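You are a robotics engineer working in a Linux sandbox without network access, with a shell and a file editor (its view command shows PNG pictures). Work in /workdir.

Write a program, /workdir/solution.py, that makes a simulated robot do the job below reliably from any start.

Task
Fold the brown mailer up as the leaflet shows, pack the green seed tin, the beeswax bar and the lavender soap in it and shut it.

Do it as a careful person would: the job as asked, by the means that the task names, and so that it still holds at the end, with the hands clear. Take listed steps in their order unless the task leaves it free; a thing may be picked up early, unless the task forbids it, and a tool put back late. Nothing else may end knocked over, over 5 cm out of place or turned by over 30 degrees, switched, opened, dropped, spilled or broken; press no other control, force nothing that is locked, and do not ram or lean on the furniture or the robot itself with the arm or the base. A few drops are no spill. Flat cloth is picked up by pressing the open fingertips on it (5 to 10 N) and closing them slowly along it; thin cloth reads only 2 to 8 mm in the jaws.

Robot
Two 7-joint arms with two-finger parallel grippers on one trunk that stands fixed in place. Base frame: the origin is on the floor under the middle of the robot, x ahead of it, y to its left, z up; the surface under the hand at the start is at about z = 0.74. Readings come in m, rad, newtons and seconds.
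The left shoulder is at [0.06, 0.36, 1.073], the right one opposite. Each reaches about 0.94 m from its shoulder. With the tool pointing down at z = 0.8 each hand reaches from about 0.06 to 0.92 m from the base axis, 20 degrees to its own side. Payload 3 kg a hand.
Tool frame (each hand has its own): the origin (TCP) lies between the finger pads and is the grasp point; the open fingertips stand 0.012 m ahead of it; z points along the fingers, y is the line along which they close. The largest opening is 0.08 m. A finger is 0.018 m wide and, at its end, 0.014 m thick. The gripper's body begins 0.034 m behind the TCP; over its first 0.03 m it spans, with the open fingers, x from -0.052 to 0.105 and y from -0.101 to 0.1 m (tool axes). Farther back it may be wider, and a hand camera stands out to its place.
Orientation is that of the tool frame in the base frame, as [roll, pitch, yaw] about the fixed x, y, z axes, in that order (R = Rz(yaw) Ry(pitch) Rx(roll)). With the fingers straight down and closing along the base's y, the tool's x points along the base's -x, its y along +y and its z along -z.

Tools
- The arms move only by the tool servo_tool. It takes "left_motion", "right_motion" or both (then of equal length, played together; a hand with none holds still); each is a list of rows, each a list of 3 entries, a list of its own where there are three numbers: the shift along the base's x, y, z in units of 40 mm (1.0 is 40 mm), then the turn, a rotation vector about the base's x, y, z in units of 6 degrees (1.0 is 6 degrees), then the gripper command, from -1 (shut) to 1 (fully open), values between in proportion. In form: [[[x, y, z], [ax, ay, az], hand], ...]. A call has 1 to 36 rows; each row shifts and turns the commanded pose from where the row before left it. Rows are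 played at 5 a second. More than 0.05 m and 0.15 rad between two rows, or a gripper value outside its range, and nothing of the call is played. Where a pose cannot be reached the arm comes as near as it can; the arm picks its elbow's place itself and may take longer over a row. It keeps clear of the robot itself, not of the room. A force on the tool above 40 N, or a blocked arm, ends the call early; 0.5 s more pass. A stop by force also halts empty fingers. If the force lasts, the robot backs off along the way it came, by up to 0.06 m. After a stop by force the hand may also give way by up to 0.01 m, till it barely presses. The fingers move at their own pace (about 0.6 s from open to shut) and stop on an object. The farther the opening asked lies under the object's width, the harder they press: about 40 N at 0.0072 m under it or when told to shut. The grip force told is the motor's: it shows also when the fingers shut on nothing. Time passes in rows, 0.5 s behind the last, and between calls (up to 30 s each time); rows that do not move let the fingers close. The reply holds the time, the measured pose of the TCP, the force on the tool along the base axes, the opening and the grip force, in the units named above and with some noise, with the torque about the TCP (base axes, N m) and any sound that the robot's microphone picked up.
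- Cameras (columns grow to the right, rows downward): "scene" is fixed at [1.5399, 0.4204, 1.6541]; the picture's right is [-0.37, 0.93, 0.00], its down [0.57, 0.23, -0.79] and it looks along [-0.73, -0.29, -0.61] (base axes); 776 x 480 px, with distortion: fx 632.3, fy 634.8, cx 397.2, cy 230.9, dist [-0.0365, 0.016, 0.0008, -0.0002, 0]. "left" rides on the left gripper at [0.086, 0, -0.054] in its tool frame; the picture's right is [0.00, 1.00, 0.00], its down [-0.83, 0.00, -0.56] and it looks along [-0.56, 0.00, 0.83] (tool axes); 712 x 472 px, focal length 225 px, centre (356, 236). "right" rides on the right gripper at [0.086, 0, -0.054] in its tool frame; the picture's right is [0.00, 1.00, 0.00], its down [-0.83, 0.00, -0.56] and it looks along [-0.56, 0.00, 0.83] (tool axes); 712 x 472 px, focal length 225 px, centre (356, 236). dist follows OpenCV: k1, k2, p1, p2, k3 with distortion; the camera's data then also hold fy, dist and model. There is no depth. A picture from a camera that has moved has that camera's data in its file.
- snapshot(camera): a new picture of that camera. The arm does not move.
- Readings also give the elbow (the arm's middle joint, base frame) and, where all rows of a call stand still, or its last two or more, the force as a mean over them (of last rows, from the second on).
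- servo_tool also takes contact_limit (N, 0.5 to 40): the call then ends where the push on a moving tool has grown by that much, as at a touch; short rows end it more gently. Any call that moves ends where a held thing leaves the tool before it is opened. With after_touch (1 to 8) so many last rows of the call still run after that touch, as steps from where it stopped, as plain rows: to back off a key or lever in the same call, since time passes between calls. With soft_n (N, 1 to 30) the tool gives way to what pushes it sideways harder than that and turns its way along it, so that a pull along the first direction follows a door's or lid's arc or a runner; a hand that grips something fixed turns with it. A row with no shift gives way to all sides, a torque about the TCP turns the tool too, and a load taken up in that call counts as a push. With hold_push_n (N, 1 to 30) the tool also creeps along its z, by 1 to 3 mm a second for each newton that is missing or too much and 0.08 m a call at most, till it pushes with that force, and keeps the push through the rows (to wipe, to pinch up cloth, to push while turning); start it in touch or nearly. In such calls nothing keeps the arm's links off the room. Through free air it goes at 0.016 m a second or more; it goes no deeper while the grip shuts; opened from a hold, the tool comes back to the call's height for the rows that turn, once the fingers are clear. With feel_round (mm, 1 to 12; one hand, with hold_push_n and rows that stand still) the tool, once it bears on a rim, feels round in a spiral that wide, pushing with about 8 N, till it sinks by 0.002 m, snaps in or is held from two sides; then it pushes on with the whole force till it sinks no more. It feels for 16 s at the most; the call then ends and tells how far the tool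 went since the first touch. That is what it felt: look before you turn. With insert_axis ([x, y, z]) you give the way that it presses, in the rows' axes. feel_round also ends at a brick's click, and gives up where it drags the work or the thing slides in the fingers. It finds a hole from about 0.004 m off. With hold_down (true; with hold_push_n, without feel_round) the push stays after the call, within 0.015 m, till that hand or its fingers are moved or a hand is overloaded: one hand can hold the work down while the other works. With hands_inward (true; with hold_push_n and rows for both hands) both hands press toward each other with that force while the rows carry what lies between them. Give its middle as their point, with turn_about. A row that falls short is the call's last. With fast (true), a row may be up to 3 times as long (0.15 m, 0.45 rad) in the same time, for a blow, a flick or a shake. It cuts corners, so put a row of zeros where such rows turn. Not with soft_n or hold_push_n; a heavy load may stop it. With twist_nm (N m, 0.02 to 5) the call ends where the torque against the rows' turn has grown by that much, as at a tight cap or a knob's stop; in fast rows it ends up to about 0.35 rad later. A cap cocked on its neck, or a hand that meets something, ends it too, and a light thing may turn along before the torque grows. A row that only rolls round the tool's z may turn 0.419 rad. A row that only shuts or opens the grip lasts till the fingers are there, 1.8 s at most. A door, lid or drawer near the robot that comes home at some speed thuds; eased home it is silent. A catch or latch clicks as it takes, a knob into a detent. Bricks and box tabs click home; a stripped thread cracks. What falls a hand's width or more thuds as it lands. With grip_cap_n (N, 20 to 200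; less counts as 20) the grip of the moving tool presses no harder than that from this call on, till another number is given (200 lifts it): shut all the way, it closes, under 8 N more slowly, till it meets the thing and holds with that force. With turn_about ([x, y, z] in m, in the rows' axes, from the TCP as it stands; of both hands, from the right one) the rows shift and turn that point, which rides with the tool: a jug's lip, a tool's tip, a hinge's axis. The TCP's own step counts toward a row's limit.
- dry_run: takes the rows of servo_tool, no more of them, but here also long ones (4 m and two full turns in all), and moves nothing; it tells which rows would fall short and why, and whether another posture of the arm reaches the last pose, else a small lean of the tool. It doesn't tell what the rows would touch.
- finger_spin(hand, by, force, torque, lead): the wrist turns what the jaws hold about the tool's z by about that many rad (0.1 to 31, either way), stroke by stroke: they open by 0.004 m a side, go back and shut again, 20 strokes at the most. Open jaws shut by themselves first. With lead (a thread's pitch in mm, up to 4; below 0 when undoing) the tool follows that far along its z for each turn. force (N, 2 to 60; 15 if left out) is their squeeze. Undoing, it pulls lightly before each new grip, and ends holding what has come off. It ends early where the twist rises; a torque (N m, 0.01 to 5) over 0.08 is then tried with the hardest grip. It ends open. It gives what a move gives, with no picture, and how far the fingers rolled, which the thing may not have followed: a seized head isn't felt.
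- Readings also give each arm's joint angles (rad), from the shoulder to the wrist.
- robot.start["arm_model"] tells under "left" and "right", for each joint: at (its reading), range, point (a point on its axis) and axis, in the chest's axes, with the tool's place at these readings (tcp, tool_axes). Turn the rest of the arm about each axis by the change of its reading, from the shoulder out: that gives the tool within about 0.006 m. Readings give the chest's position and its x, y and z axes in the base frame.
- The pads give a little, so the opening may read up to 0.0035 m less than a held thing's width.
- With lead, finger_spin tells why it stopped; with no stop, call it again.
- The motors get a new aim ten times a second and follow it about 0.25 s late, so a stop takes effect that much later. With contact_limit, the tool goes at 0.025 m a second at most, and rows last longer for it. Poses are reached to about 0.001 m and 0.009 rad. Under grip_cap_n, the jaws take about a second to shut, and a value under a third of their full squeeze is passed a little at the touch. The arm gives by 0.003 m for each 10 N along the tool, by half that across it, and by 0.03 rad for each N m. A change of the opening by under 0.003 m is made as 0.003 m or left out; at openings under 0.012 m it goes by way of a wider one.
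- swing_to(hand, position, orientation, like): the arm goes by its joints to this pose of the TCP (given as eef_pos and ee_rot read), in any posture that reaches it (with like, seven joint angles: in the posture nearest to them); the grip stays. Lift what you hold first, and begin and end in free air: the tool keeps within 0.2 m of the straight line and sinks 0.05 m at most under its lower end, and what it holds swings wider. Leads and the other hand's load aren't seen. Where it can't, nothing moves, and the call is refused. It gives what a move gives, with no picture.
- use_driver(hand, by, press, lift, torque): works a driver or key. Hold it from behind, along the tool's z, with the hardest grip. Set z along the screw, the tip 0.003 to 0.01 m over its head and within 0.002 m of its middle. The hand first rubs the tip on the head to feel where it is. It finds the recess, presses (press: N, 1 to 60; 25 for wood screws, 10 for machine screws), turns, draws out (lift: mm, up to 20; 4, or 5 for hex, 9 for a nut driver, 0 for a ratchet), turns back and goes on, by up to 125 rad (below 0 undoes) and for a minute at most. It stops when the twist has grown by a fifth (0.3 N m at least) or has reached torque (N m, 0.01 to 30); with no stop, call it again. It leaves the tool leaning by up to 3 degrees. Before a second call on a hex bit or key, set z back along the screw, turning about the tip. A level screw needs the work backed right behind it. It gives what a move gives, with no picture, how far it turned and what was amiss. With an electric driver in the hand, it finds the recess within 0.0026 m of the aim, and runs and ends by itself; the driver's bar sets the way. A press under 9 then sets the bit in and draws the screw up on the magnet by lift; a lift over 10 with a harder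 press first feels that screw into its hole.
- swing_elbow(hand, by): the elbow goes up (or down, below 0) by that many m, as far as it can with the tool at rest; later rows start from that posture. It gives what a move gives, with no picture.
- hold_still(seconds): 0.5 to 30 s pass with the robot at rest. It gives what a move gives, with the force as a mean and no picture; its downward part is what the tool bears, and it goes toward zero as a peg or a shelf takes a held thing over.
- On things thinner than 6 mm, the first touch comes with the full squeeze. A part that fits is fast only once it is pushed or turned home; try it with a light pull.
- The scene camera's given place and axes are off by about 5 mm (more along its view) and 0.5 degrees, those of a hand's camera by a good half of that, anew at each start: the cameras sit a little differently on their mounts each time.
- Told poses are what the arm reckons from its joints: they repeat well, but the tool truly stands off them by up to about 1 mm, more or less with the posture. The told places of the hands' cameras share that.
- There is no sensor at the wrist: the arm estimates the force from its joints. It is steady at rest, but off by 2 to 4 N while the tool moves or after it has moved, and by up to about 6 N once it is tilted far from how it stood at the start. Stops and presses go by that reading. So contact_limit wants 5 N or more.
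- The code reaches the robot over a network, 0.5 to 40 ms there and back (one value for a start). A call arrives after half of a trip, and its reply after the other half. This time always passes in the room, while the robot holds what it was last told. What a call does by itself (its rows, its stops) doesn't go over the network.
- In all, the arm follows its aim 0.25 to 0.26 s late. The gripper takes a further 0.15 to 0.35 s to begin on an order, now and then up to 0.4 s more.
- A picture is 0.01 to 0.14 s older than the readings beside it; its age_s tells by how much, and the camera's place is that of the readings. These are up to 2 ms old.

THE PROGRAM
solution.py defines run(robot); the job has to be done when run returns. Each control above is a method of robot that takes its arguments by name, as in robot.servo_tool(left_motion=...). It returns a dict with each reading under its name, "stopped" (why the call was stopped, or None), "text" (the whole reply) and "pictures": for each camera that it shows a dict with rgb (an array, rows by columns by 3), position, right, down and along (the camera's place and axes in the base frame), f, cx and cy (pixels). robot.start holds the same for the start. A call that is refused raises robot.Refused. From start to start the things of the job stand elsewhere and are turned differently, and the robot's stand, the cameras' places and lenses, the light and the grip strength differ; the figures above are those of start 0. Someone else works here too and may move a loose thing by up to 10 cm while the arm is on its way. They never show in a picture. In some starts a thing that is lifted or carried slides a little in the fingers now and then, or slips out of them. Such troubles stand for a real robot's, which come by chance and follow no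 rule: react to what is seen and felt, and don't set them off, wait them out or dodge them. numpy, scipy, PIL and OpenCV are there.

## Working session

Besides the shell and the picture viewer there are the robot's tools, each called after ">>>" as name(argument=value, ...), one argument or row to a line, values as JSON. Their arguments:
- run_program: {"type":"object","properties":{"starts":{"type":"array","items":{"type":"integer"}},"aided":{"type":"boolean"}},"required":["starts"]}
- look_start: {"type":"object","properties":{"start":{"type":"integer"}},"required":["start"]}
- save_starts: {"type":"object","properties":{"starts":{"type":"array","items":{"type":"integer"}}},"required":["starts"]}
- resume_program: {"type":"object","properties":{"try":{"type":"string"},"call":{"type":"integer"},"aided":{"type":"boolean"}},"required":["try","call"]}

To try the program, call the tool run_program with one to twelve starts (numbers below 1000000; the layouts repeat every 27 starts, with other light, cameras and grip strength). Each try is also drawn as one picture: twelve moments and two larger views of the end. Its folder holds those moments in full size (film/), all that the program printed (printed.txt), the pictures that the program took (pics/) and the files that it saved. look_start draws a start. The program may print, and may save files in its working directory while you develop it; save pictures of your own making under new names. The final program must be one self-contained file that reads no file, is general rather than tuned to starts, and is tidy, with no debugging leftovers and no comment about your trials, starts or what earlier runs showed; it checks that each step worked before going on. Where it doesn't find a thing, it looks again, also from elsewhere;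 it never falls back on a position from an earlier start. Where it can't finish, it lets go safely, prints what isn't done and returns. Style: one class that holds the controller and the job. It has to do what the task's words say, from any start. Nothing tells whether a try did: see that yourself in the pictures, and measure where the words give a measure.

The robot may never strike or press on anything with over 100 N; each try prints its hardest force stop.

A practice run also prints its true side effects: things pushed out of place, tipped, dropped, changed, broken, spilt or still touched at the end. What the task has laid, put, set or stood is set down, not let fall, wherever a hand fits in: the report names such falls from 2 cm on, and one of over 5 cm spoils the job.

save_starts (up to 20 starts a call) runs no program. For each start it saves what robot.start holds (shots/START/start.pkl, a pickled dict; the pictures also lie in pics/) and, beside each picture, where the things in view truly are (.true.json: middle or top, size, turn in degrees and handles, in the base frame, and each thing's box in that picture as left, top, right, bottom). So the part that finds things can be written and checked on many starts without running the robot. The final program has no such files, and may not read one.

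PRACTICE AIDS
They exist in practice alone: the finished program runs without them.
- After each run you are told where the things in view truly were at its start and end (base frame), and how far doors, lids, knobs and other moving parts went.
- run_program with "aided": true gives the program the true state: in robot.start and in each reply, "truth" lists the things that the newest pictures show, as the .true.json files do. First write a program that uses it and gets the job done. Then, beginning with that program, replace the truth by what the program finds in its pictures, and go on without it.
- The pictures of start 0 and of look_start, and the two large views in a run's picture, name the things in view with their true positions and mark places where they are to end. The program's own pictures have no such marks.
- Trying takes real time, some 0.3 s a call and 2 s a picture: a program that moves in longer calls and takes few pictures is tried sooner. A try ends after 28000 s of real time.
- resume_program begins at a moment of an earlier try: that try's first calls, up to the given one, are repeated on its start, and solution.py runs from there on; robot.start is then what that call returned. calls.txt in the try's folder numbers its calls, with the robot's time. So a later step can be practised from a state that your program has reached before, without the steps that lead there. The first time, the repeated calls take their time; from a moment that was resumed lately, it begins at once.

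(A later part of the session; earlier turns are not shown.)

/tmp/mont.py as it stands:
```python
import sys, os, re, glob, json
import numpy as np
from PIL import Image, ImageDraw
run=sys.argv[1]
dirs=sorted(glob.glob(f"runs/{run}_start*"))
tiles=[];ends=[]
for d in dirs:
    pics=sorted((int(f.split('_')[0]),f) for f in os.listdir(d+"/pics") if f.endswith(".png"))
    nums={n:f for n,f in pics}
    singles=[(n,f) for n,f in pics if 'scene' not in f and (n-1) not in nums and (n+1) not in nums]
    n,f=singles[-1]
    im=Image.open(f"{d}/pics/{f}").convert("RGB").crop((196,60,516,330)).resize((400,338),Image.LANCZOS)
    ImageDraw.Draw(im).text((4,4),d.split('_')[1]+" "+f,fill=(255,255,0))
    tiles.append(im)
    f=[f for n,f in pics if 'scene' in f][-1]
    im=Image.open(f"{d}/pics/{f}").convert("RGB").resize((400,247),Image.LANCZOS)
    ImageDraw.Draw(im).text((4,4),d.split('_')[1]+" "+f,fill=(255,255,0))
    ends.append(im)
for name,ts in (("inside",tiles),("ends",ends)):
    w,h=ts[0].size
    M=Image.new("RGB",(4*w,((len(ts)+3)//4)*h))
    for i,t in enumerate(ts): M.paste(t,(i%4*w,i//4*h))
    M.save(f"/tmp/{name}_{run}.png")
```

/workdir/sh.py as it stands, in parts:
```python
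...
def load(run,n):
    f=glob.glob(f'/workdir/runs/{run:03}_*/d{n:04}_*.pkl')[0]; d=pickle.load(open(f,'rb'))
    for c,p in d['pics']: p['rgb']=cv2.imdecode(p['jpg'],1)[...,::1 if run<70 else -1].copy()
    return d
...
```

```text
truly, parts that move: brown mailer right lid wing turns from 90 (shut) to 0 (open) degrees: 0 at the start, -1.3 to 157.7 on the way, 93.9 at the end; brown mailer front wall turns from 90 (shut) to 0 (open) degrees: 0 at the start, 0 to 144.6 on the way, 89.4 at the end; brown mailer right back ear turns from 90 (shut) to 0 (open) degrees: 0 at the start, -43.4 to 164.4 on the way, 89.4 at the end; brown mailer tuck flap turns from 90 (shut) to 0 (open) degrees: -0 at the start, -1.3 to 116.9 on the way, 88 at the end; brown mailer lid turns from 90 (shut) to 0 (open) degrees: -0 at the start, -46.7 to 91.5 on the way, 91.5 at the end; brown mailer right front ear turns from 90 (shut) to 0 (open) degrees: -0 at the start, -18.3 to 160.6 on the way, 89.6 at the end; brown mailer left front ear turns from 90 (shut) to 0 (open) degrees: -0 at the start, -18.3 to 161.5 on the way, 89.4 at the end; brown mailer right wall top turns from 90 (shut) to 0 (open) degrees: -0 at the start, -0.1 to 98.9 on the way, 90.4 at the end
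making room: the green seed tin slipped out of the jaws
packing the green seed tin: stopped in row 9 (left hand): the force on the tool passed its limit at 40 N (the readings are from after the stop); the commanded pose is now the measured one
packing the green seed tin: stopped in row 2 (left hand): the force on the tool passed its limit at 40 N (the readings are from after the stop); the commanded pose is now the measured one
packing the green seed tin: stopped in row 2 (left hand): the force on the tool passed its limit at 40 N (the readings are from after the stop); the commanded pose is now the measured one
packing the green seed tin: stopped in row 3 (left hand): the force on the tool passed its limit at 40 N (the readings are from after the stop); the commanded pose is now the measured one
packing the green seed tin: stopped in row 4 (left hand): the force on the tool passed its limit at 40 N (the readings are from after the stop); the commanded pose is now the measured one
packing the green seed tin: stopped in row 4 (left hand): the force on the tool passed its limit at 40 N (the readings are from after the stop); the commanded pose is now the measured one
packing the green seed tin: stopped in row 4 (left hand): the force on the tool passed its limit at 40 N (the readings are from after the stop); the commanded pose is now the measured one
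The mailer is folded, packed and shut.

start 158: the program ran to its end; ended at 1123 s after 660 calls; force stops 1, the hardest at 40 N; side effects: none; picture: runs/102_start158/film.png
truly, at the start (base frame, m): brown mailer middle [0.608, -0.101, 0.741], turned 150.0 degrees; green seed tin middle [0.825, -0.032, 0.748], turned -104.0 degrees; brown mailer inside top [0.606, -0.104, 0.743], turned 150.0 degrees; beeswax bar middle [0.899, -0.125, 0.748], turned 107.0 degrees; lavender soap middle [0.357, 0.044, 0.749], turned -45.0 degrees; brown mailer right front ear middle [0.551, 0.024, 0.741], turned to -0.0 degrees (shut 90.0, open 0.0); brown mailer right inner wall middle [0.448, -0.007, 0.741], turned to -0.0 degrees (shut 90.0, open 0.0); brown mailer right wall top middle [0.475, -0.023, 0.741], turned to -0.0 degrees (shut 90.0, open 0.0); brown mailer right outer wall middle [0.503, -0.039, 0.741], turned to -0.0 degrees (shut 90.0, open 0.0); brown mailer lid middle [0.527, -0.238, 0.741], turned to -0.0 degrees (shut 90.0, open 0.0); brown mailer tuck flap middle [0.489, -0.303, 0.741], turned to -0.0 degrees (shut 90.0, open 0.0); mailer leaflet middle [0.716, -0.417, 0.873], turned -166.0 degrees; brown mailer front wall middle [0.649, -0.032, 0.741], turned to 0.0 degrees (shut 90.0, open 0.0); brown mailer left lid wing middle [0.616, -0.291, 0.741], turned to 0.0 degrees (shut 90.0, open 0.0); brown mailer back wall middle [0.567, -0.171, 0.741], turned to -0.0 degrees (shut 90.0, open 0.0); brown mailer right lid wing middle [0.438, -0.186, 0.741], turned to 0.0 degrees (shut 90.0, open 0.0)
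truly, at the end (base frame, m): brown mailer middle [0.558, -0.016, 0.741], turned 0.0 degrees; brown mailer left wall top middle [0.468, -0.016, 0.8], turned to 89.7 degrees (shut 90.0, open 0.0); brown mailer back wall middle [0.558, 0.036, 0.771], turned to 90.1 degrees (shut 90.0, open 0.0); brown mailer tuck flap middle [0.559, -0.064, 0.773], turned to 89.3 degrees (shut 90.0, open 0.0); brown mailer lid middle [0.558, -0.014, 0.799], turned to 90.2 degrees (shut 90.0, open 0.0); brown mailer front wall middle [0.559, -0.067, 0.77], turned to 89.7 degrees (shut 90.0, open 0.0); brown mailer left inner wall middle [0.472, -0.016, 0.771], turned to 89.5 degrees (shut 90.0, open 0.0); brown mailer left outer wall middle [0.465, -0.016, 0.771], turned to 89.5 degrees (shut 90.0, open 0.0); brown mailer right wall top middle [0.649, -0.015, 0.8], turned to 89.9 degrees (shut 90.0, open 0.0); mailer leaflet middle [0.716, -0.417, 0.873], turned -166.0 degrees; brown mailer right lid wing middle [0.639, -0.014, 0.778], turned to 93.8 degrees (shut 90.0, open 0.0); brown mailer right inner wall middle [0.645, -0.015, 0.771], turned to 89.3 degrees (shut 90.0, open 0.0); brown mailer right outer wall middle [0.652, -0.015, 0.771], turned to 89.5 degrees (shut 90.0, open 0.0)
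truly, parts that move: brown mailer right front ear turns from 90 (shut) to 0 (open) degrees: -0 at the start, -22.9 to 160.9 on the way, 89.4 at the end; brown mailer right inner wall turns from 90 (shut) to 0 (open) degrees: -0 at the start, -0 to 104.8 on the way, 89.3 at the end; brown mailer right wall top turns from 90 (shut) to 0 (open) degrees: -0 at the start, -0 to 98.8 on the way, 89.9 at the end; brown mailer right outer wall turns from 90 (shut) to 0 (open) degrees: -0 at the start, -0 to 90.6 on the way, 89.5 at the end; brown mailer lid turns from 90 (shut) to 0 (open) degrees: -0 at the start, -46.5 to 90.2 on the way, 90.2 at the end; brown mailer tuck flap turns from 90 (shut) to 0 (open) degrees: -0 at the start, -2 to 115.9 on the way, 89.3 at the end; brown mailer front wall turns from 90 (shut) to 0 (open) degrees: 0 at the start, 0 to 146.3 on the way, 89.7 at the end; brown mailer left lid wing turns from 90 (shut) to 0 (open) degrees: 0 at the start, -0.1 to 159.1 on the way, 94.8 at the end
making room: stopped in row 4 (left hand): the force on the tool passed its limit at 40 N (the readings are from after the stop); the commanded pose is now the measured one
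The mailer is folded, packed and shut.

start 159: the program ran to its end; ended at 1197 s after 744 calls; force stops 1, the hardest at 40 N; side effects: none; picture: runs/102_start159/film.png
truly, at the start (base frame, m): brown mailer middle [0.573, -0.05, 0.741], turned 29.0 degrees; green seed tin middle [0.815, 0.108, 0.748], turned -62.0 degrees; brown mailer inside top [0.571, -0.047, 0.743], turned 29.0 degrees; beeswax bar middle [0.866, -0.021, 0.748], turned 130.0 degrees; lavender soap middle [0.274, 0.087, 0.749], turned 59.0 degrees; mailer leaflet middle [0.569, -0.328, 0.873], turned -169.0 degrees; brown mailer front wall middle [0.611, -0.12, 0.741], turned to 0.0 degrees (shut 90.0, open 0.0); brown mailer left front ear middle [0.512, -0.173, 0.741], turned to -0.0 degrees (shut 90.0, open 0.0); brown mailer right lid wing middle [0.587, 0.14, 0.741], turned to 0.0 degrees (shut 90.0, open 0.0); brown mailer right front ear middle [0.709, -0.065, 0.741], turned to -0.0 degrees (shut 90.0, open 0.0); brown mailer tuck flap middle [0.46, 0.156, 0.741], turned to -0.0 degrees (shut 90.0, open 0.0); brown mailer left outer wall middle [0.465, -0.109, 0.741], turned to -0.0 degrees (shut 90.0, open 0.0); brown mailer left wall top middle [0.437, -0.124, 0.741], turned to -0.0 degrees (shut 90.0, open 0.0); brown mailer lid middle [0.496, 0.09, 0.741], turned to -0.0 degrees (shut 90.0, open 0.0); brown mailer left inner wall middle [0.409, -0.14, 0.741], turned to -0.0 degrees (shut 90.0, open 0.0); brown mailer right back ear middle [0.633, 0.073, 0.741], turned to 0.0 degrees (shut 90.0, open 0.0)
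truly, at the end (base frame, m): brown mailer middle [0.562, 0.09, 0.741], turned 0.0 degrees; mailer leaflet middle [0.569, -0.328, 0.873], turned -169.0 degrees; brown mailer left wall top middle [0.472, 0.09, 0.8], turned to 89.6 degrees (shut 90.0, open 0.0); brown mailer back wall middle [0.562, 0.141, 0.771], turned to 90.7 degrees (shut 90.0, open 0.0); brown mailer front wall middle [0.562, 0.038, 0.77], turned to 89.3 degrees (shut 90.0, open 0.0); brown mailer lid middle [0.562, 0.09, 0.798], turned to 91.5 degrees (shut 90.0, open 0.0); brown mailer tuck flap middle [0.562, 0.041, 0.77], turned to 88.0 degrees (shut 90.0, open 0.0); brown mailer left lid wing middle [0.481, 0.091, 0.777], turned to 92.6 degrees (shut 90.0, open 0.0); brown mailer left outer wall middle [0.469, 0.09, 0.771], turned to 89.5 degrees (shut 90.0, open 0.0); brown mailer right wall top middle [0.652, 0.089, 0.8], turned to 90.4 degrees (shut 90.0, open 0.0); brown mailer right inner wall middle [0.648, 0.089, 0.771], turned to 88.9 degrees (shut 90.0, open 0.0); brown mailer right outer wall middle [0.656, 0.089, 0.771], turned to 89.5 degrees (shut 90.0, open 0.0)
truly, parts that move: brown mailer front wall turns from 90 (shut) to 0 (open) degrees: 0 at the start, 0 to 145.2 on the way, 89.3 at the end; brown mailer left front ear turns from 90 (shut) to 0 (open) degrees: -0 at the start, -19.9 to 161.4 on the way, 89.5 at the end; brown mailer right lid wing turns from 90 (shut) to 0 (open) degrees: 0 at the start, -1 to 159.6 on the way, 95.1 at the end; brown mailer right front ear turns from 90 (shut) to 0 (open) degrees: -0 at the start, -19.9 to 163.3 on the way, 89.4 at the end; brown mailer tuck flap turns from 90 (shut) to 0 (open) degrees: -0 at the start, -5.2 to 115.5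 on the way, 88 at the end; brown mailer left outer wall turns from 90 (shut) to 0 (open) degrees: -0 at the start, -0 to 91.1 on the way, 89.5 at the end; brown mailer left wall top turns from 90 (shut) to 0 (open) degrees: -0 at the start, -0 to 93.5 on the way, 89.6 at the end; brown mailer lid turns from 90 (shut) to 0 (open) degrees: -0 at the start, -45.4 to 91.5 on the way, 91.5 at the end
making room: could not take hold of the beeswax bar
packing the green seed tin: a pose is out of reach
The mailer is folded, packed and shut.

start 160: the program ran to its end; ended at 1133 s after 673 calls; force stops 0; side effects: none; picture: runs/102_start160/film.png
truly, at the start (base frame, m): brown mailer middle [0.589, 0.232, 0.741], turned 22.0 degrees; green seed tin middle [0.917, 0.14, 0.748], turned -47.0 degrees; brown mailer inside top [0.588, 0.236, 0.743], turned 22.0 degrees; beeswax bar middle [0.875, 0.278, 0.748], turned -87.0 degrees; lavender soap middle [0.344, 0.261, 0.749], turned -139.0 degrees; mailer leaflet middle [0.602, -0.114, 0.873], turned -177.0 degrees; brown mailer tuck flap middle [0.502, 0.45, 0.741], turned to -0.0 degrees (shut 90.0, open 0.0); brown mailer lid middle [0.53, 0.38, 0.741], turned to -0.0 degrees (shut 90.0, open 0.0); brown mailer left lid wing middle [0.434, 0.342, 0.741], turned to 0.0 degrees (shut 90.0, open 0.0); brown mailer left front ear middle [0.514, 0.117, 0.741], turned to -0.0 degrees (shut 90.0, open 0.0); brown mailer front wall middle [0.619, 0.158, 0.741], turned to 0.0 degrees (shut 90.0, open 0.0); brown mailer right lid wing middle [0.626, 0.419, 0.741], turned to 0.0 degrees (shut 90.0, open 0.0); brown mailer back wall middle [0.559, 0.307, 0.741], turned to -0.0 degrees (shut 90.0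, open 0.0); brown mailer left back ear middle [0.456, 0.264, 0.741], turned to 0.0 degrees (shut 90.0, open 0.0); brown mailer left outer wall middle [0.475, 0.187, 0.741], turned to -0.0 degrees (shut 90.0, open 0.0); brown mailer left wall top middle [0.445, 0.175, 0.741], turned to -0.0 degrees (shut 90.0, open 0.0)
truly, at the end (base frame, m): brown mailer middle [0.5, 0.162, 0.741], turned 1.0 degrees; mailer leaflet middle [0.602, -0.114, 0.873], turned -177.0 degrees; brown mailer left wall top middle [0.41, 0.161, 0.8], turned to 90.0 degrees (shut 90.0, open 0.0); brown mailer back wall middle [0.499, 0.214, 0.771], turned to 90.4 degrees (shut 90.0, open 0.0); brown mailer lid middle [0.5, 0.164, 0.798], turned to 91.5 degrees (shut 90.0, open 0.0); brown mailer front wall middle [0.501, 0.111, 0.77], turned to 89.4 degrees (shut 90.0, open 0.0); brown mailer tuck flap middle [0.501, 0.114, 0.771], turned to 88.0 degrees (shut 90.0, open 0.0); brown mailer left inner wall middle [0.414, 0.161, 0.771], turned to 89.3 degrees (shut 90.0, open 0.0); brown mailer left outer wall middle [0.407, 0.16, 0.771], turned to 89.5 degrees (shut 90.0, open 0.0); brown mailer right wall top middle [0.591, 0.164, 0.8], turned to 89.0 degrees (shut 90.0, open 0.0); brown mailer right lid wing middle [0.581, 0.166, 0.777], turned to 94.8 degrees (shut 90.0, open 0.0); brown mailer right inner wall middle [0.587, 0.164, 0.771], turned to 90.2 degrees (shut 90.0, open 0.0); brown mailer right outer wall middle [0.594, 0.164, 0.771], turned to 89.5 degrees (shut 90.0, open 0.0)
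truly, parts that move: brown mailer tuck flap turns from 90 (shut) to 0 (open) degrees: -0 at the start, -2.7 to 114.2 on the way, 88 at the end; brown mailer lid turns from 90 (shut) to 0 (open) degrees: -0 at the start, -46.6 to 91.5 on the way, 91.5 at the end; brown mailer left lid wing turns from 90 (shut) to 0 (open) degrees: 0 at the start, -0.7 to 157.1 on the way, 92.7 at the end; brown mailer left front ear turns from 90 (shut) to 0 (open) degrees: -0 at the start, -18.4 to 161.3 on the way, 89.4 at the end; brown mailer front wall turns from 90 (shut) to 0 (open) degrees: 0 at the start, 0 to 144.6 on the way, 89.4 at the end; brown mailer right lid wing turns from 90 (shut) to 0 (open) degrees: 0 at the start, -1.4 to 159.2 on the way, 94.8 at the end; brown mailer back wall turns from 90 (shut) to 0 (open) degrees: -0 at the start, -0 to 153.9 on the way, 90.4 at the end; brown mailer left back ear turns from 90 (shut) to 0 (open) degrees: 0 at the start, -50.3 to 164.8 on the way, 89.4 at the end
creasing the back wall: no free way for the left hand
The mailer is folded, packed and shut.

start 161: the program ran to its end; ended at 1142 s after 665 calls; force stops 0; side effects: none; picture: runs/102_start161/film.png
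truly, at the start (base frame, m): brown mailer middle [0.545, 0.109, 0.741], turned 176.0 degrees; green seed tin middle [0.872, -0.046, 0.748], turned -67.0 degrees; brown mailer inside top [0.545, 0.105, 0.743], turned 176.0 degrees; beeswax bar middle [0.87, 0.159, 0.748], turned 113.0 degrees; lavender soap middle [0.306, 0.01, 0.749], turned -141.0 degrees; brown mailer right front ear middle [0.439, 0.197, 0.741], turned to -0.0 degrees (shut 90.0, open 0.0); brown mailer front wall middle [0.551, 0.189, 0.741], turned to 0.0 degrees (shut 90.0, open 0.0); mailer leaflet middle [0.54, -0.299, 0.873], turned -176.0 degrees; brown mailer right outer wall middle [0.423, 0.119, 0.741], turned to -0.0 degrees (shut 90.0, open 0.0); brown mailer right wall top middle [0.391, 0.121, 0.741], turned to -0.0 degrees (shut 90.0, open 0.0); brown mailer left front ear middle [0.663, 0.18, 0.741], turned to -0.0 degrees (shut 90.0, open 0.0); brown mailer right inner wall middle [0.359, 0.124, 0.741], turned to -0.0 degrees (shut 90.0, open 0.0); brown mailer right back ear middle [0.427, 0.039, 0.741], turned to 0.0 degrees (shut 90.0, open 0.0); brown mailer back wall middle [0.539, 0.029, 0.741], turned to -0.0 degrees (shut 90.0, open 0.0); brown mailer left outer wall middle [0.667, 0.1, 0.741], turned to -0.0 degrees (shut 90.0, open 0.0); brown mailer tuck flap middle [0.527, -0.125, 0.741], turned to -0.0 degrees (shut 90.0, open 0.0)
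truly, at the end (base frame, m): brown mailer middle [0.548, 0.122, 0.741], turned 1.0 degrees; mailer leaflet middle [0.54, -0.299, 0.873], turned -176.0 degrees; brown mailer left wall top middle [0.458, 0.121, 0.799], turned to 90.9 degrees (shut 90.0, open 0.0); brown mailer back wall middle [0.548, 0.173, 0.771], turned to 90.6 degrees (shut 90.0, open 0.0); brown mailer lid middle [0.548, 0.123, 0.798], turned to 91.5 degrees (shut 90.0, open 0.0); brown mailer front wall middle [0.549, 0.07, 0.77], turned to 89.4 degrees (shut 90.0, open 0.0); brown mailer tuck flap middle [0.549, 0.074, 0.77], turned to 88.0 degrees (shut 90.0, open 0.0); brown mailer left inner wall middle [0.462, 0.121, 0.771], turned to 88.3 degrees (shut 90.0, open 0.0); brown mailer left outer wall middle [0.455, 0.121, 0.771], turned to 89.5 degrees (shut 90.0, open 0.0); brown mailer right wall top middle [0.639, 0.123, 0.8], turned to 88.4 degrees (shut 90.0, open 0.0); brown mailer right lid wing middle [0.628, 0.124, 0.777], turned to 95.6 degrees (shut 90.0, open 0.0); brown mailer right inner wall middle [0.635, 0.123, 0.772], turned to 90.9 degrees (shut 90.0, open 0.0); brown mailer right outer wall middle [0.642, 0.123, 0.771], turned to 89.5 degrees (shut 90.0, open 0.0)
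truly, parts that move: brown mailer right front ear turns from 90 (shut) to 0 (open) degrees: -0 at the start, -19.6 to 160.8 on the way, 89.5 at the end; brown mailer front wall turns from 90 (shut) to 0 (open) degrees: 0 at the start, 0 to 145.1 on the way, 89.4 at the end; brown mailer right outer wall turns from 90 (shut) to 0 (open) degrees: -0 at the start, -0 to 90.6 on the way, 89.5 at the end; brown mailer right wall top turns from 90 (shut) to 0 (open) degrees: -0 at the start, -0.1 to 99 on the way, 88.4 at the end; brown mailer left front ear turns from 90 (shut) to 0 (open) degrees: -0 at the start, -19.6 to 160.2 on the way, 89.4 at the end; brown mailer right inner wall turns from 90 (shut) to 0 (open) degrees: -0 at the start, -0 to 108.8 on the way, 90.9 at the end; brown mailer right back ear turns from 90 (shut) to 0 (open) degrees: 0 at the start, -43.5 to 164 on the way, 89.5 at the end; brown mailer back wall turns from 90 (shut) to 0 (open) degrees: -0 at the start, -0 to 152 on the way, 90.6 at the end
The mailer is folded, packed and shut.

start 162: the program ran to its end; ended at 1171 s after 687 calls; force stops 0; side effects: none; picture: runs/102_start162/film.png
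truly, at the start (base frame, m): brown mailer middle [0.638, -0.013, 0.741], turned 174.0 degrees; green seed tin middle [0.896, -0.129, 0.748], turned -173.0 degrees; brown mailer inside top [0.637, -0.017, 0.743], turned 174.0 degrees; beeswax bar middle [0.81, -0.166, 0.748], turned -101.0 degrees; lavender soap middle [0.43, 0.097, 0.749], turned -162.0 degrees; mailer leaflet middle [0.482, -0.362, 0.873], turned 177.0 degrees; brown mailer right front ear middle [0.533, 0.077, 0.741], turned to -0.0 degrees (shut 90.0, open 0.0); brown mailer right lid wing middle [0.519, -0.162, 0.741], turned to 0.0 degrees (shut 90.0, open 0.0); brown mailer front wall middle [0.645, 0.067, 0.741], turned to 0.0 degrees (shut 90.0, open 0.0); brown mailer right back ear middle [0.518, -0.08, 0.741], turned to 0.0 degrees (shut 90.0, open 0.0); brown mailer tuck flap middle [0.615, -0.246, 0.741], turned to -0.0 degrees (shut 90.0, open 0.0); brown mailer lid middle [0.622, -0.171, 0.741], turned to -0.0 degrees (shut 90.0, open 0.0); brown mailer right outer wall middle [0.516, -0.001, 0.741], turned to -0.0 degrees (shut 90.0, open 0.0); brown mailer right wall top middle [0.483, 0.002, 0.741], turned to -0.0 degrees (shut 90.0, open 0.0); brown mailer right inner wall middle [0.452, 0.006, 0.741], turned to -0.0 degrees (shut 90.0, open 0.0); brown mailer back wall middle [0.63, -0.093, 0.741], turned to -0.0 degrees (shut 90.0, open 0.0)
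truly, at the end (base frame, m): brown mailer middle [0.564, 0.036, 0.741], turned 0.0 degrees; mailer leaflet middle [0.482, -0.362, 0.873], turned 177.0 degrees; brown mailer left wall top middle [0.474, 0.036, 0.8], turned to 89.5 degrees (shut 90.0, open 0.0); brown mailer back wall middle [0.565, 0.088, 0.771], turned to 89.9 degrees (shut 90.0, open 0.0); brown mailer lid middle [0.564, 0.038, 0.799], turned to 90.3 degrees (shut 90.0, open 0.0); brown mailer tuck flap middle [0.564, -0.012, 0.774], turned to 89.3 degrees (shut 90.0, open 0.0); brown mailer front wall middle [0.564, -0.015, 0.77], turned to 90.1 degrees (shut 90.0, open 0.0); brown mailer left inner wall middle [0.478, 0.036, 0.771], turned to 89.7 degrees (shut 90.0, open 0.0); brown mailer left outer wall middle [0.471, 0.036, 0.771], turned to 89.5 degrees (shut 90.0, open 0.0); brown mailer right wall top middle [0.655, 0.036, 0.8], turned to 88.4 degrees (shut 90.0, open 0.0); brown mailer right lid wing middle [0.645, 0.037, 0.778], turned to 92.9 degrees (shut 90.0, open 0.0); brown mailer right inner wall middle [0.651, 0.036, 0.772], turned to 90.9 degrees (shut 90.0, open 0.0); brown mailer right outer wall middle [0.658, 0.036, 0.771], turned to 89.5 degrees (shut 90.0, open 0.0)
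truly, parts that move: brown mailer right front ear turns from 90 (shut) to 0 (open) degrees: -0 at the start, -19.7 to 160.9 on the way, 89.4 at the end; brown mailer right lid wing turns from 90 (shut) to 0 (open) degrees: 0 at the start, -1 to 156.4 on the way, 92.9 at the end; brown mailer front wall turns from 90 (shut) to 0 (open) degrees: 0 at the start, 0 to 145.1 on the way, 90.1 at the end; brown mailer right back ear turns from 90 (shut) to 0 (open) degrees: 0 at the start, -39.8 to 164.1 on the way, 89.5 at the end; brown mailer tuck flap turns from 90 (shut) to 0 (open) degrees: -0 at the start, -1 to 114.3 on the way, 89.3 at the end; brown mailer lid turns from 90 (shut) to 0 (open) degrees: -0 at the start, -46.5 to 90.3 on the way, 90.3 at the end; brown mailer right outer wall turns from 90 (shut) to 0 (open) degrees: -0 at the start, -0 to 90.6 on the way, 89.5 at the end; brown mailer right wall top turns from 90 (shut) to 0 (open) degrees: -0 at the start, -0.1 to 98.9 on the way, 88.4 at the end
The mailer is folded, packed and shut.

start 164: the program ran to its end; ended at 1125 s after 649 calls; force stops 0; side effects: none; picture: runs/102_start164/film.png
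truly, at the start (base frame, m): brown mailer middle [0.541, 0.109, 0.741], turned 174.0 degrees; green seed tin middle [0.789, -0.007, 0.748], turned -174.0 degrees; brown mailer inside top [0.54, 0.105, 0.743], turned 174.0 degrees; beeswax bar middle [0.888, 0.147, 0.748], turned 100.0 degrees; lavender soap middle [0.35, -0.038, 0.749], turned -101.0 degrees; brown mailer front wall middle [0.55, 0.189, 0.741], turned to 0.0 degrees (shut 90.0, open 0.0); mailer leaflet middle [0.503, -0.322, 0.873], turned -172.0 degrees; brown mailer left front ear middle [0.661, 0.176, 0.741], turned to -0.0 degrees (shut 90.0, open 0.0); brown mailer right front ear middle [0.438, 0.2, 0.741], turned to -0.0 degrees (shut 90.0, open 0.0); brown mailer left outer wall middle [0.663, 0.096, 0.741], turned to -0.0 degrees (shut 90.0, open 0.0); brown mailer tuck flap middle [0.515, -0.124, 0.741], turned to -0.0 degrees (shut 90.0, open 0.0); brown mailer left wall top middle [0.695, 0.092, 0.741], turned to -0.0 degrees (shut 90.0, open 0.0); brown mailer right outer wall middle [0.419, 0.123, 0.741], turned to -0.0 degrees (shut 90.0, open 0.0); brown mailer left inner wall middle [0.726, 0.089, 0.741], turned to -0.0 degrees (shut 90.0, open 0.0); brown mailer lid middle [0.523, -0.049, 0.741], turned to -0.0 degrees (shut 90.0, open 0.0); brown mailer left lid wing middle [0.626, -0.061, 0.741], turned to 0.0 degrees (shut 90.0, open 0.0)
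truly, at the end (base frame, m): brown mailer middle [0.561, 0.083, 0.741], turned -1.0 degrees; mailer leaflet middle [0.503, -0.322, 0.873], turned -172.0 degrees; brown mailer left wall top middle [0.471, 0.084, 0.799], turned to 90.8 degrees (shut 90.0, open 0.0); brown mailer back wall middle [0.562, 0.134, 0.771], turned to 90.7 degrees (shut 90.0, open 0.0); brown mailer front wall middle [0.561, 0.031, 0.77], turned to 89.2 degrees (shut 90.0, open 0.0); brown mailer lid middle [0.561, 0.084, 0.798], turned to 91.5 degrees (shut 90.0, open 0.0); brown mailer tuck flap middle [0.561, 0.035, 0.77], turned to 88.0 degrees (shut 90.0, open 0.0); brown mailer left inner wall middle [0.475, 0.084, 0.771], turned to 88.5 degrees (shut 90.0, open 0.0); brown mailer left outer wall middle [0.468, 0.084, 0.771], turned to 89.5 degrees (shut 90.0, open 0.0); brown mailer right wall top middle [0.651, 0.083, 0.8], turned to 89.0 degrees (shut 90.0, open 0.0); brown mailer right lid wing middle [0.642, 0.084, 0.777], turned to 93.9 degrees (shut 90.0, open 0.0); brown mailer right inner wall middle [0.648, 0.083, 0.771], turned to 90.2 degrees (shut 90.0, open 0.0); brown mailer right outer wall middle [0.655, 0.082, 0.771], turned to 89.5 degrees (shut 90.0, open 0.0)
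truly, parts that move: brown mailer front wall turns from 90 (shut) to 0 (open) degrees: 0 at the start, 0 to 145.4 on the way, 89.2 at the end; brown mailer left front ear turns from 90 (shut) to 0 (open) degrees: -0 at the start, -20.6 to 160.7 on the way, 89.4 at the end; brown mailer right front ear turns from 90 (shut) to 0 (open) degrees: -0 at the start, -20.6 to 163.4 on the way, 89.4 at the end; brown mailer left outer wall turns from 90 (shut) to 0 (open) degrees: -0 at the start, -0 to 90.8 on the way, 89.5 at the end; brown mailer tuck flap turns from 90 (shut) to 0 (open) degrees: -0 at the start, -1.2 to 115.8 on the way, 88 at the end; brown mailer left wall top turns from 90 (shut) to 0 (open) degrees: -0 at the start, -0 to 97.5 on the way, 90.8 at the end; brown mailer right outer wall turns from 90 (shut) to 0 (open) degrees: -0 at the start, -0 to 90.7 on the way, 89.5 at the end; brown mailer left inner wall turns from 90 (shut) to 0 (open) degrees: -0 at the start, -0.1 to 106.4 on the way, 88.5 at the end
The mailer is folded, packed and shut.

start 166: the program ran to its end; ended at 1149 s after 678 calls; force stops 0; side effects: none; picture: runs/102_start166/film.png
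truly, at the start (base frame, m): brown mailer middle [0.632, 0.202, 0.741], turned -95.0 degrees; green seed tin middle [0.825, 0.456, 0.748], turned -132.0 degrees; brown mailer inside top [0.636, 0.201, 0.743], turned -95.0 degrees; beeswax bar middle [0.713, 0.502, 0.748], turned 57.0 degrees; lavender soap middle [0.784, -0.059, 0.749], turned -104.0 degrees; brown mailer left front ear middle [0.562, 0.32, 0.741], turned to -0.0 degrees (shut 90.0, open 0.0); brass wing nut middle [0.628, 0.585, 0.764], turned -90.0 degrees; brown mailer left inner wall middle [0.647, 0.387, 0.741], turned to -0.0 degrees (shut 90.0, open 0.0); oak stave middle [0.612, 0.667, 0.8], turned -180.0 degrees; brown mailer left wall top middle [0.644, 0.356, 0.741], turned to -0.0 degrees (shut 90.0, open 0.0); brown mailer left outer wall middle [0.642, 0.324, 0.741], turned to -0.0 degrees (shut 90.0, open 0.0); brass wing nut middle [0.68, 0.585, 0.764], turned -90.0 degrees; oak stave middle [0.668, 0.667, 0.8], turned -180.0 degrees; black spacer tube middle [0.735, 0.585, 0.802], turned -90.0 degrees; oak stave middle [0.612, 0.715, 0.8], turned -180.0 degrees; brown mailer front wall middle [0.552, 0.208, 0.741], turned to 0.0 degrees (shut 90.0, open 0.0)
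truly, at the end (base frame, m): brown mailer middle [0.658, 0.014, 0.741], turned 0.0 degrees; brown mailer left wall top middle [0.568, 0.014, 0.8], turned to 88.6 degrees (shut 90.0, open 0.0); brown mailer left front ear middle [0.568, -0.016, 0.769], turned to 89.4 degrees (shut 90.0, open 0.0); brown mailer left lid wing middle [0.577, 0.015, 0.777], turned to 93.7 degrees (shut 90.0, open 0.0); brown mailer back wall middle [0.658, 0.065, 0.771], turned to 90.5 degrees (shut 90.0, open 0.0); brown mailer left outer wall middle [0.564, 0.014, 0.771], turned to 89.5 degrees (shut 90.0, open 0.0); brown mailer lid middle [0.658, 0.015, 0.798], turned to 91.5 degrees (shut 90.0, open 0.0); brown mailer front wall middle [0.658, -0.038, 0.77], turned to 89.3 degrees (shut 90.0, open 0.0); brown mailer tuck flap middle [0.658, -0.035, 0.77], turned to 88.0 degrees (shut 90.0, open 0.0); brown mailer right wall top middle [0.748, 0.014, 0.8], turned to 88.8 degrees (shut 90.0, open 0.0); brown mailer right inner wall middle [0.744, 0.014, 0.771], turned to 90.5 degrees (shut 90.0, open 0.0); brown mailer right outer wall middle [0.751, 0.014, 0.771], turned to 89.5 degrees (shut 90.0, open 0.0)
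truly, parts that move: brown mailer left front ear turns from 90 (shut) to 0 (open) degrees: -0 at the start, -19.7 to 163.2 on the way, 89.4 at the end; brown mailer left inner wall turns from 90 (shut) to 0 (open) degrees: -0 at the start, -0.2 to 108.8 on the way, 90.6 at the end; brown mailer left wall top turns from 90 (shut) to 0 (open) degrees: -0 at the start, -0.5 to 90.7 on the way, 88.6 at the end; brown mailer left outer wall turns from 90 (shut) to 0 (open) degrees: -0 at the start, -0 to 91 on the way, 89.5 at the end; brown mailer front wall turns from 90 (shut) to 0 (open) degrees: 0 at the start, 0 to 145.1 on the way, 89.3 at the end; brown mailer right front ear turns from 90 (shut) to 0 (open) degrees: -0 at the start, -19.7 to 162.3 on the way, 89.4 at the end; brown mailer right inner wall turns from 90 (shut) to 0 (open) degrees: -0 at the start, -0 to 111 on the way, 90.5 at the end; brown mailer right wall top turns from 90 (shut) to 0 (open) degrees: -0 at the start, -0 to 99 on the way, 88.8 at the end
The mailer is folded, packed and shut.

start 167: the program ran to its end; ended at 1109 s after 653 calls; force stops 1, the hardest at 40 N; side effects: none; picture: runs/102_start167/film.png
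truly, at the start (base frame, m): brown mailer middle [0.7, 0.003, 0.741], turned 104.0 degrees; green seed tin middle [0.863, 0.087, 0.748], turned -116.0 degrees; brown mailer inside top [0.696, 0.002, 0.743], turned 104.0 degrees; beeswax bar middle [0.889, -0.113, 0.748], turned -174.0 degrees; lavender soap middle [0.322, 0.147, 0.749], turned 72.0 degrees; mailer leaflet middle [0.519, -0.369, 0.873], turned -179.0 degrees; brown mailer left lid wing middle [0.57, -0.136, 0.741], turned to 0.0 degrees (shut 90.0, open 0.0); brown mailer left back ear middle [0.65, -0.125, 0.741], turned to 0.0 degrees (shut 90.0, open 0.0); brown mailer tuck flap middle [0.472, -0.055, 0.741], turned to -0.0 degrees (shut 90.0, open 0.0); brown mailer lid middle [0.545, -0.036, 0.741], turned to -0.0 degrees (shut 90.0, open 0.0); brown mailer right inner wall middle [0.654, 0.184, 0.741], turned to -0.0 degrees (shut 90.0, open 0.0); brown mailer right wall top middle [0.662, 0.153, 0.741], turned to -0.0 degrees (shut 90.0, open 0.0); brown mailer back wall middle [0.621, -0.017, 0.741], turned to -0.0 degrees (shut 90.0, open 0.0); brown mailer right outer wall middle [0.67, 0.122, 0.741], turned to -0.0 degrees (shut 90.0, open 0.0); brown mailer left wall top middle [0.738, -0.147, 0.741], turned to -0.0 degrees (shut 90.0, open 0.0); brown mailer left outer wall middle [0.73, -0.116, 0.741], turned to -0.0 degrees (shut 90.0, open 0.0)
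truly, at the end (base frame, m): brown mailer middle [0.559, 0.077, 0.741], turned 0.0 degrees; brown mailer left wall top middle [0.469, 0.077, 0.8], turned to 89.4 degrees (shut 90.0, open 0.0); mailer leaflet middle [0.519, -0.369, 0.873], turned -179.0 degrees; brown mailer back wall middle [0.559, 0.128, 0.771], turned to 90.2 degrees (shut 90.0, open 0.0); brown mailer lid middle [0.559, 0.078, 0.798], turned to 91.5 degrees (shut 90.0, open 0.0); brown mailer front wall middle [0.559, 0.025, 0.77], turned to 89.2 degrees (shut 90.0, open 0.0); brown mailer tuck flap middle [0.559, 0.028, 0.771], turned to 88.0 degrees (shut 90.0, open 0.0); brown mailer left inner wall middle [0.473, 0.077, 0.771], turned to 89.8 degrees (shut 90.0, open 0.0); brown mailer left outer wall middle [0.465, 0.077, 0.771], turned to 89.5 degrees (shut 90.0, open 0.0); brown mailer right wall top middle [0.649, 0.077, 0.8], turned to 88.8 degrees (shut 90.0, open 0.0); brown mailer right lid wing middle [0.64, 0.078, 0.777], turned to 92.0 degrees (shut 90.0, open 0.0); brown mailer right inner wall middle [0.645, 0.077, 0.771], turned to 90.5 degrees (shut 90.0, open 0.0); brown mailer right outer wall middle [0.653, 0.077, 0.771], turned to 89.5 degrees (shut 90.0, open 0.0)
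truly, parts that move: brown mailer left lid wing turns from 90 (shut) to 0 (open) degrees: 0 at the start, -0.1 to 155.1 on the way, 92.5 at the end; brown mailer left back ear turns from 90 (shut) to 0 (open) degrees: 0 at the start, -39.5 to 163.5 on the way, 89.5 at the end; brown mailer tuck flap turns from 90 (shut) to 0 (open) degrees: -0 at the start, -2 to 116.2 on the way, 88 at the end; brown mailer lid turns from 90 (shut) to 0 (open) degrees: -0 at the start, -46.4 to 91.5 on the way, 91.5 at the end; brown mailer right inner wall turns from 90 (shut) to 0 (open) degrees: -0 at the start, -0 to 109.5 on the way, 90.5 at the end; brown mailer right wall top turns from 90 (shut) to 0 (open) degrees: -0 at the start, -0 to 98.8 on the way, 88.8 at the end; brown mailer back wall turns from 90 (shut) to 0 (open) degrees: -0 at the start, -0 to 151 on the way, 90.2 at the end; brown mailer right outer wall turns from 90 (shut) to 0 (open) degrees: -0 at the start, -0 to 90.6 on the way, 89.5 at the end
raising the front wall: stopped (left hand): the force on the tool passed its limit at 40 N (the readings are from after the stop); the commanded pose is now the measured one
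The mailer is folded, packed and shut.

start 170: the program ran to its end; ended at 1124 s after 648 calls; force stops 0; side effects: none; picture: runs/102_start170/film.png
truly, at the start (base frame, m): brown mailer middle [0.523, 0.143, 0.741], turned -135.0 degrees; green seed tin middle [0.846, 0.244, 0.748], turned 173.0 degrees; brown mailer inside top [0.526, 0.14, 0.743], turned -135.0 degrees; beeswax bar middle [0.805, 0.146, 0.748], turned -177.0 degrees; lavender soap middle [0.285, 0.121, 0.749], turned 9.0 degrees; brown mailer right back ear middle [0.499, 0.008, 0.741], turned to 0.0 degrees (shut 90.0, open 0.0); brown mailer right lid wing middle [0.562, -0.043, 0.741], turned to 0.0 degrees (shut 90.0, open 0.0); brown mailer right inner wall middle [0.391, 0.012, 0.741], turned to -0.0 degrees (shut 90.0, open 0.0); brown mailer right wall top middle [0.413, 0.034, 0.741], turned to -0.0 degrees (shut 90.0, open 0.0); brown mailer right outer wall middle [0.436, 0.057, 0.741], turned to -0.0 degrees (shut 90.0, open 0.0); mailer leaflet middle [0.65, -0.26, 0.873], turned 178.0 degrees; brown mailer lid middle [0.635, 0.03, 0.741], turned to -0.0 degrees (shut 90.0, open 0.0); brown mailer back wall middle [0.58, 0.086, 0.741], turned to -0.0 degrees (shut 90.0, open 0.0); brown mailer left front ear middle [0.547, 0.278, 0.741], turned to -0.0 degrees (shut 90.0, open 0.0); brown mailer tuck flap middle [0.688, -0.024, 0.741], turned to -0.0 degrees (shut 90.0, open 0.0); brown mailer right front ear middle [0.388, 0.12, 0.741], turned to -0.0 degrees (shut 90.0, open 0.0)
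truly, at the end (base frame, m): brown mailer middle [0.55, 0.125, 0.741], turned 0.0 degrees; brown mailer left wall top middle [0.459, 0.126, 0.8], turned to 89.8 degrees (shut 90.0, open 0.0); brown mailer back wall middle [0.55, 0.177, 0.771], turned to 90.5 degrees (shut 90.0, open 0.0); mailer leaflet middle [0.65, -0.26, 0.873], turned 178.0 degrees; brown mailer lid middle [0.55, 0.126, 0.798], turned to 91.5 degrees (shut 90.0, open 0.0); brown mailer front wall middle [0.549, 0.074, 0.77], turned to 89.3 degrees (shut 90.0, open 0.0); brown mailer tuck flap middle [0.549, 0.077, 0.77], turned to 88.0 degrees (shut 90.0, open 0.0); brown mailer left inner wall middle [0.463, 0.126, 0.771], turned to 89.4 degrees (shut 90.0, open 0.0); brown mailer left outer wall middle [0.456, 0.126, 0.771], turned to 89.5 degrees (shut 90.0, open 0.0); brown mailer right wall top middle [0.64, 0.125, 0.8], turned to 90.2 degrees (shut 90.0, open 0.0); brown mailer right lid wing middle [0.63, 0.126, 0.777], turned to 94.3 degrees (shut 90.0, open 0.0); brown mailer right inner wall middle [0.636, 0.125, 0.771], turned to 89.1 degrees (shut 90.0, open 0.0); brown mailer right outer wall middle [0.643, 0.125, 0.771], turned to 89.5 degrees (shut 90.0, open 0.0)
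truly, parts that move: brown mailer right back ear turns from 90 (shut) to 0 (open) degrees: 0 at the start, -44.7 to 166 on the way, 89.4 at the end; brown mailer right lid wing turns from 90 (shut) to 0 (open) degrees: 0 at the start, -1.3 to 158.5 on the way, 94.3 at the end; brown mailer right inner wall turns from 90 (shut) to 0 (open) degrees: -0 at the start, -0 to 101.7 on the way, 89.1 at the end; brown mailer right wall top turns from 90 (shut) to 0 (open) degrees: -0 at the start, -0 to 99 on the way, 90.2 at the end; brown mailer right outer wall turns from 90 (shut) to 0 (open) degrees: -0 at the start, -0 to 90.7 on the way, 89.5 at the end; brown mailer lid turns from 90 (shut) to 0 (open) degrees: -0 at the start, -47.9 to 91.5 on the way, 91.5 at the end; brown mailer back wall turns from 90 (shut) to 0 (open) degrees: -0 at the start, -0 to 152.3 on the way, 90.5 at the end; brown mailer left front ear turns from 90 (shut) to 0 (open) degrees: -0 at the start, -19.7 to 161.5 on the way, 89.4 at the end
packing the green seed tin: stopped in row 4 (left hand): the held thing left the tool; the commanded pose is now the measured one
The mailer is folded, packed and shut.
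```

```bash
cd /workdir && cmp solution.py bak/solution_101.py && echo same; python3 /tmp/mont.py 102; ls /tmp/*102*.png; ls runs/102_start146; head -c 600 runs/102_start146/calls.txt; grep -n -i "stop" runs/102_start146/calls.txt | cut -c1-200 | head -30
```

```text
same
/tmp/ends_102.png
/tmp/inside_102.png
calls.txt
film
film.png
pics
printed.txt
solution.py
1 1.3 s servo_tool
2 1.3 s snapshot
3 1.3 s snapshot
4 1.4 s snapshot
5 5.2 s servo_tool
6 5.2 s snapshot
7 5.3 s snapshot
8 5.3 s snapshot
9 8.4 s servo_tool
10 8.4 s snapshot
11 8.5 s snapshot
12 8.6 s snapshot
13 21.3 s swing_to
14 23.8 s swing_to
15 25.0 s servo_tool
16 25.0 s snapshot
17 26.4 s servo_tool
18 26.4 s snapshot
19 27.9 s servo_tool
20 27.9 s snapshot
21 29.9 s servo_tool
22 30.8 s servo_tool
23 34.0 s servo_tool
24 35.5 s servo_tool
25 36.6 s servo_tool
26 37.9 s servo_tool
27 37.9 s snapshot
28 42.1 s swing_to
29 43.3 s servo_tool
30 43.3 s snapshot
31 44.7 s servo_tool
32 4
```

View /tmp/inside_102.png

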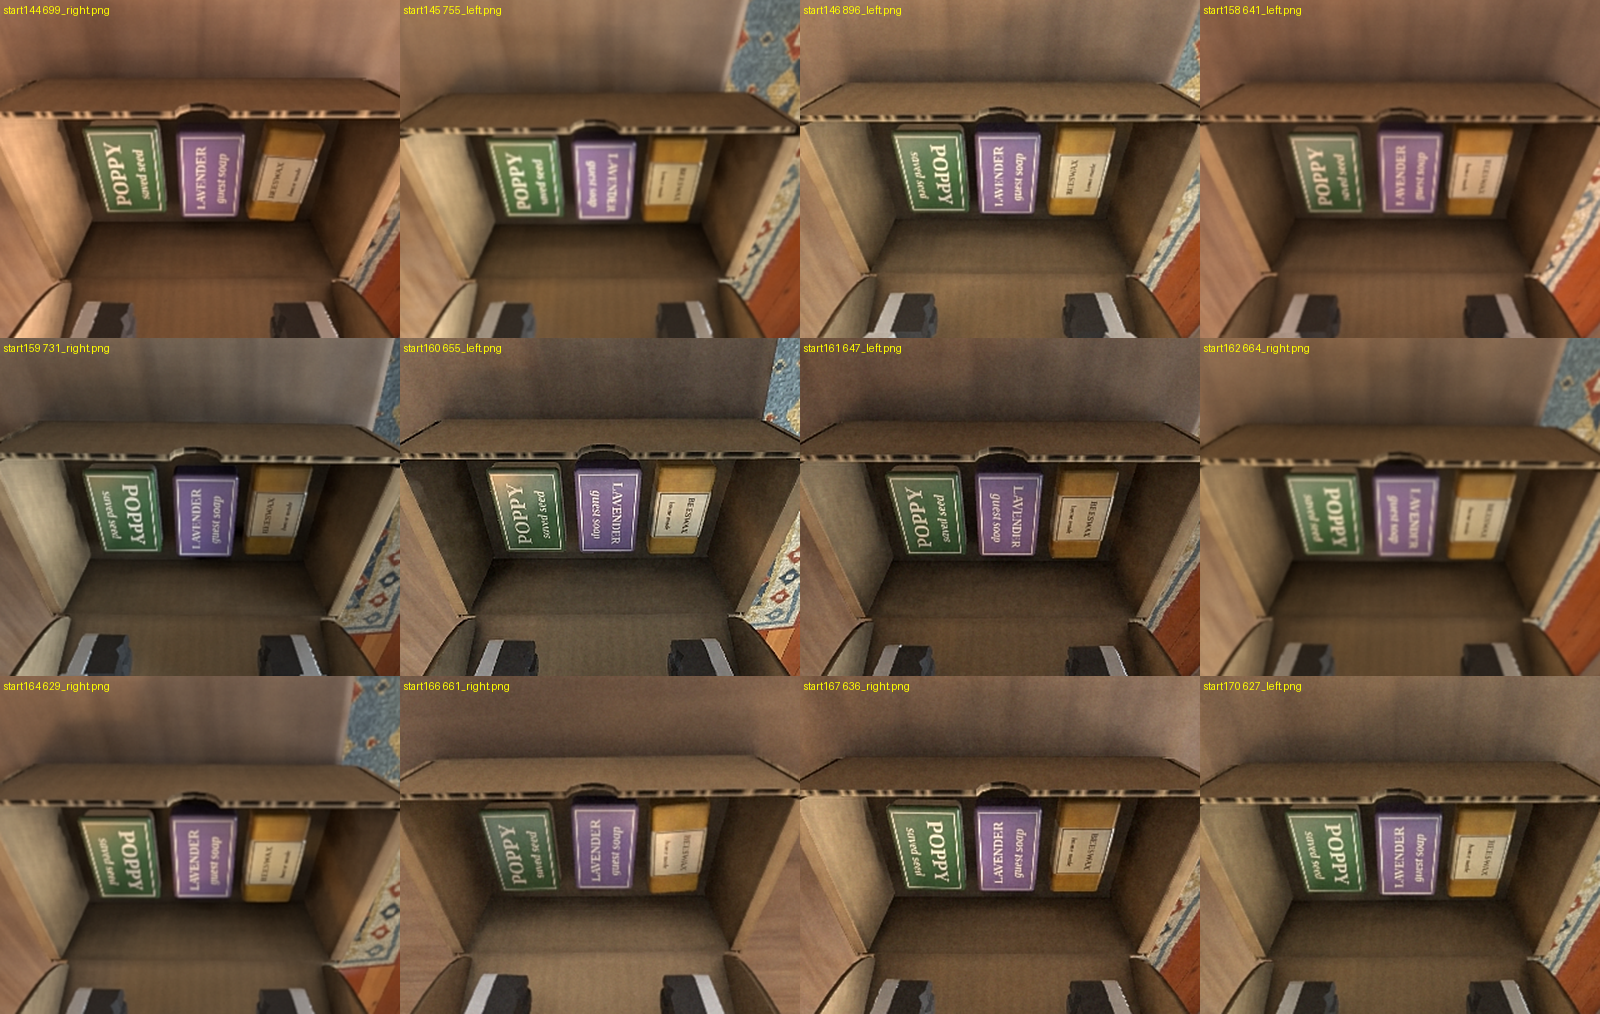

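View /tmp/ends_102.png

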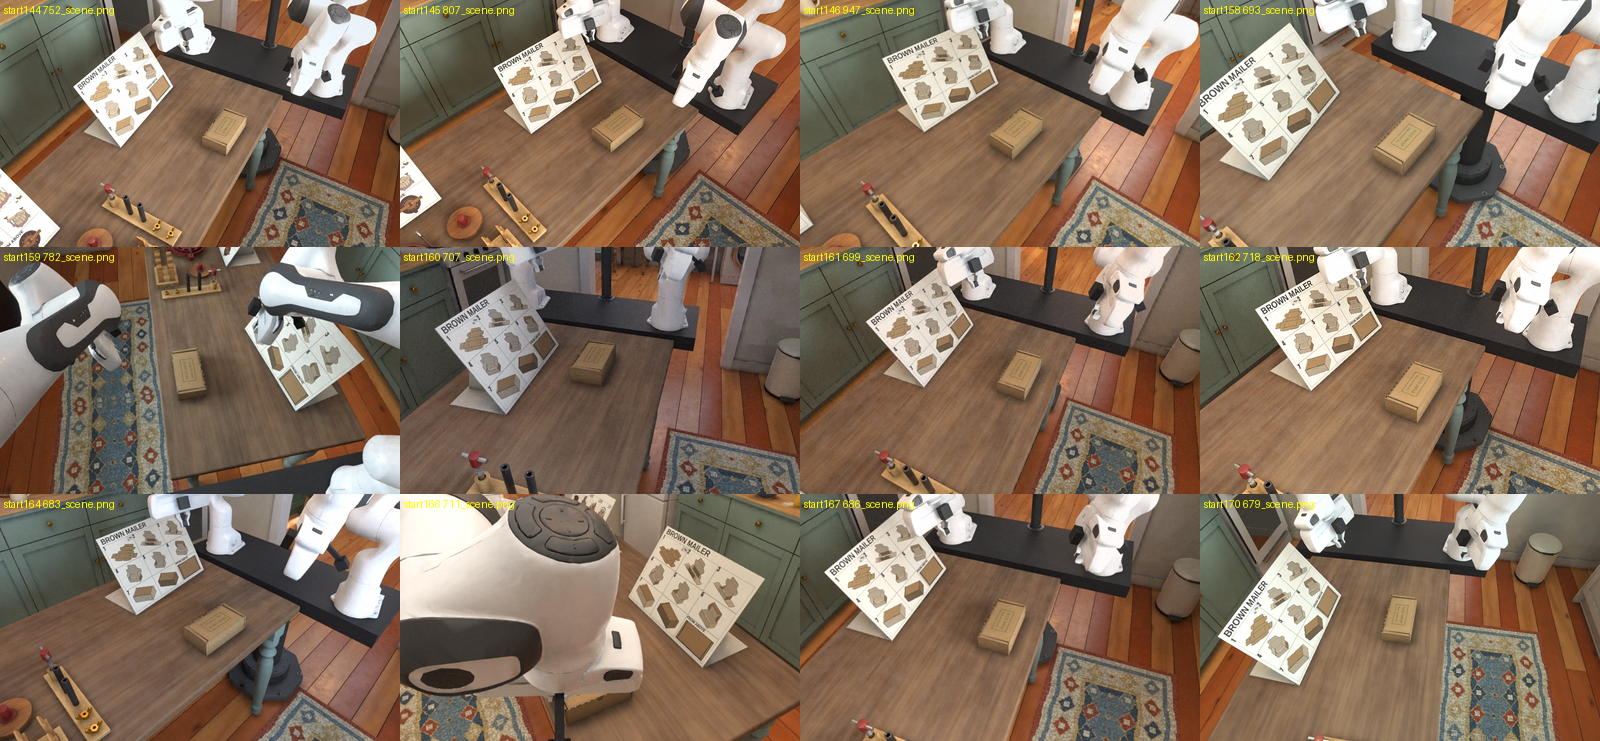

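```bash
cd /workdir && python3 - <<'E'
import glob,json,re,numpy as np
np.set_printoptions(precision=0,suppress=True)
fs=sorted(glob.glob('runs/102_start146/pics/*_left.json'),key=lambda f:int(re.findall(r'(\d+)_left',f)[0]))
out=[]
for f in fs:
    n=int(re.findall(r'(\d+)_left',f)[0])
    if n>560 and n<870 or n<90:
        d=json.load(open(f)); p=np.array(d.get('position') or d['camera']['position'])*1000
        if p[2]<960: out.append(f"{n}:{p[0]:.0f},{p[1]:.0f},{p[2]-740:.0f}")
print(' | '.join(out))
E
```

```text
17:325,158,143 | 20:324,158,97 | 22:324,158,73 | 30:309,137,133 | 34:870,-1,177 | 36:870,-3,131 | 38:870,-3,107 | 47:727,70,170 | 51:678,158,144 | 53:677,158,99 | 55:677,157,75 | 80:635,173,142 | 82:632,170,96 | 84:632,170,72 | 612:455,292,103 | 619:476,294,41 | 646:581,515,131 | 694:247,4,135 | 696:247,3,89 | 700:248,4,159 | 719:248,-80,135 | 736:249,-81,135 | 753:249,-80,135 | 770:250,-81,134 | 787:248,-81,135 | 804:250,-82,135 | 821:249,-81,135 | 823:249,-80,89 | 826:249,-80,150 | 830:248,-81,135 | 832:248,-81,89 | 834:247,-82,65 | 841:474,172,164 | 851:514,206,178 | 855:276,47,136 | 857:277,47,90 | 859:276,47,65 | 865:471,236,162
```

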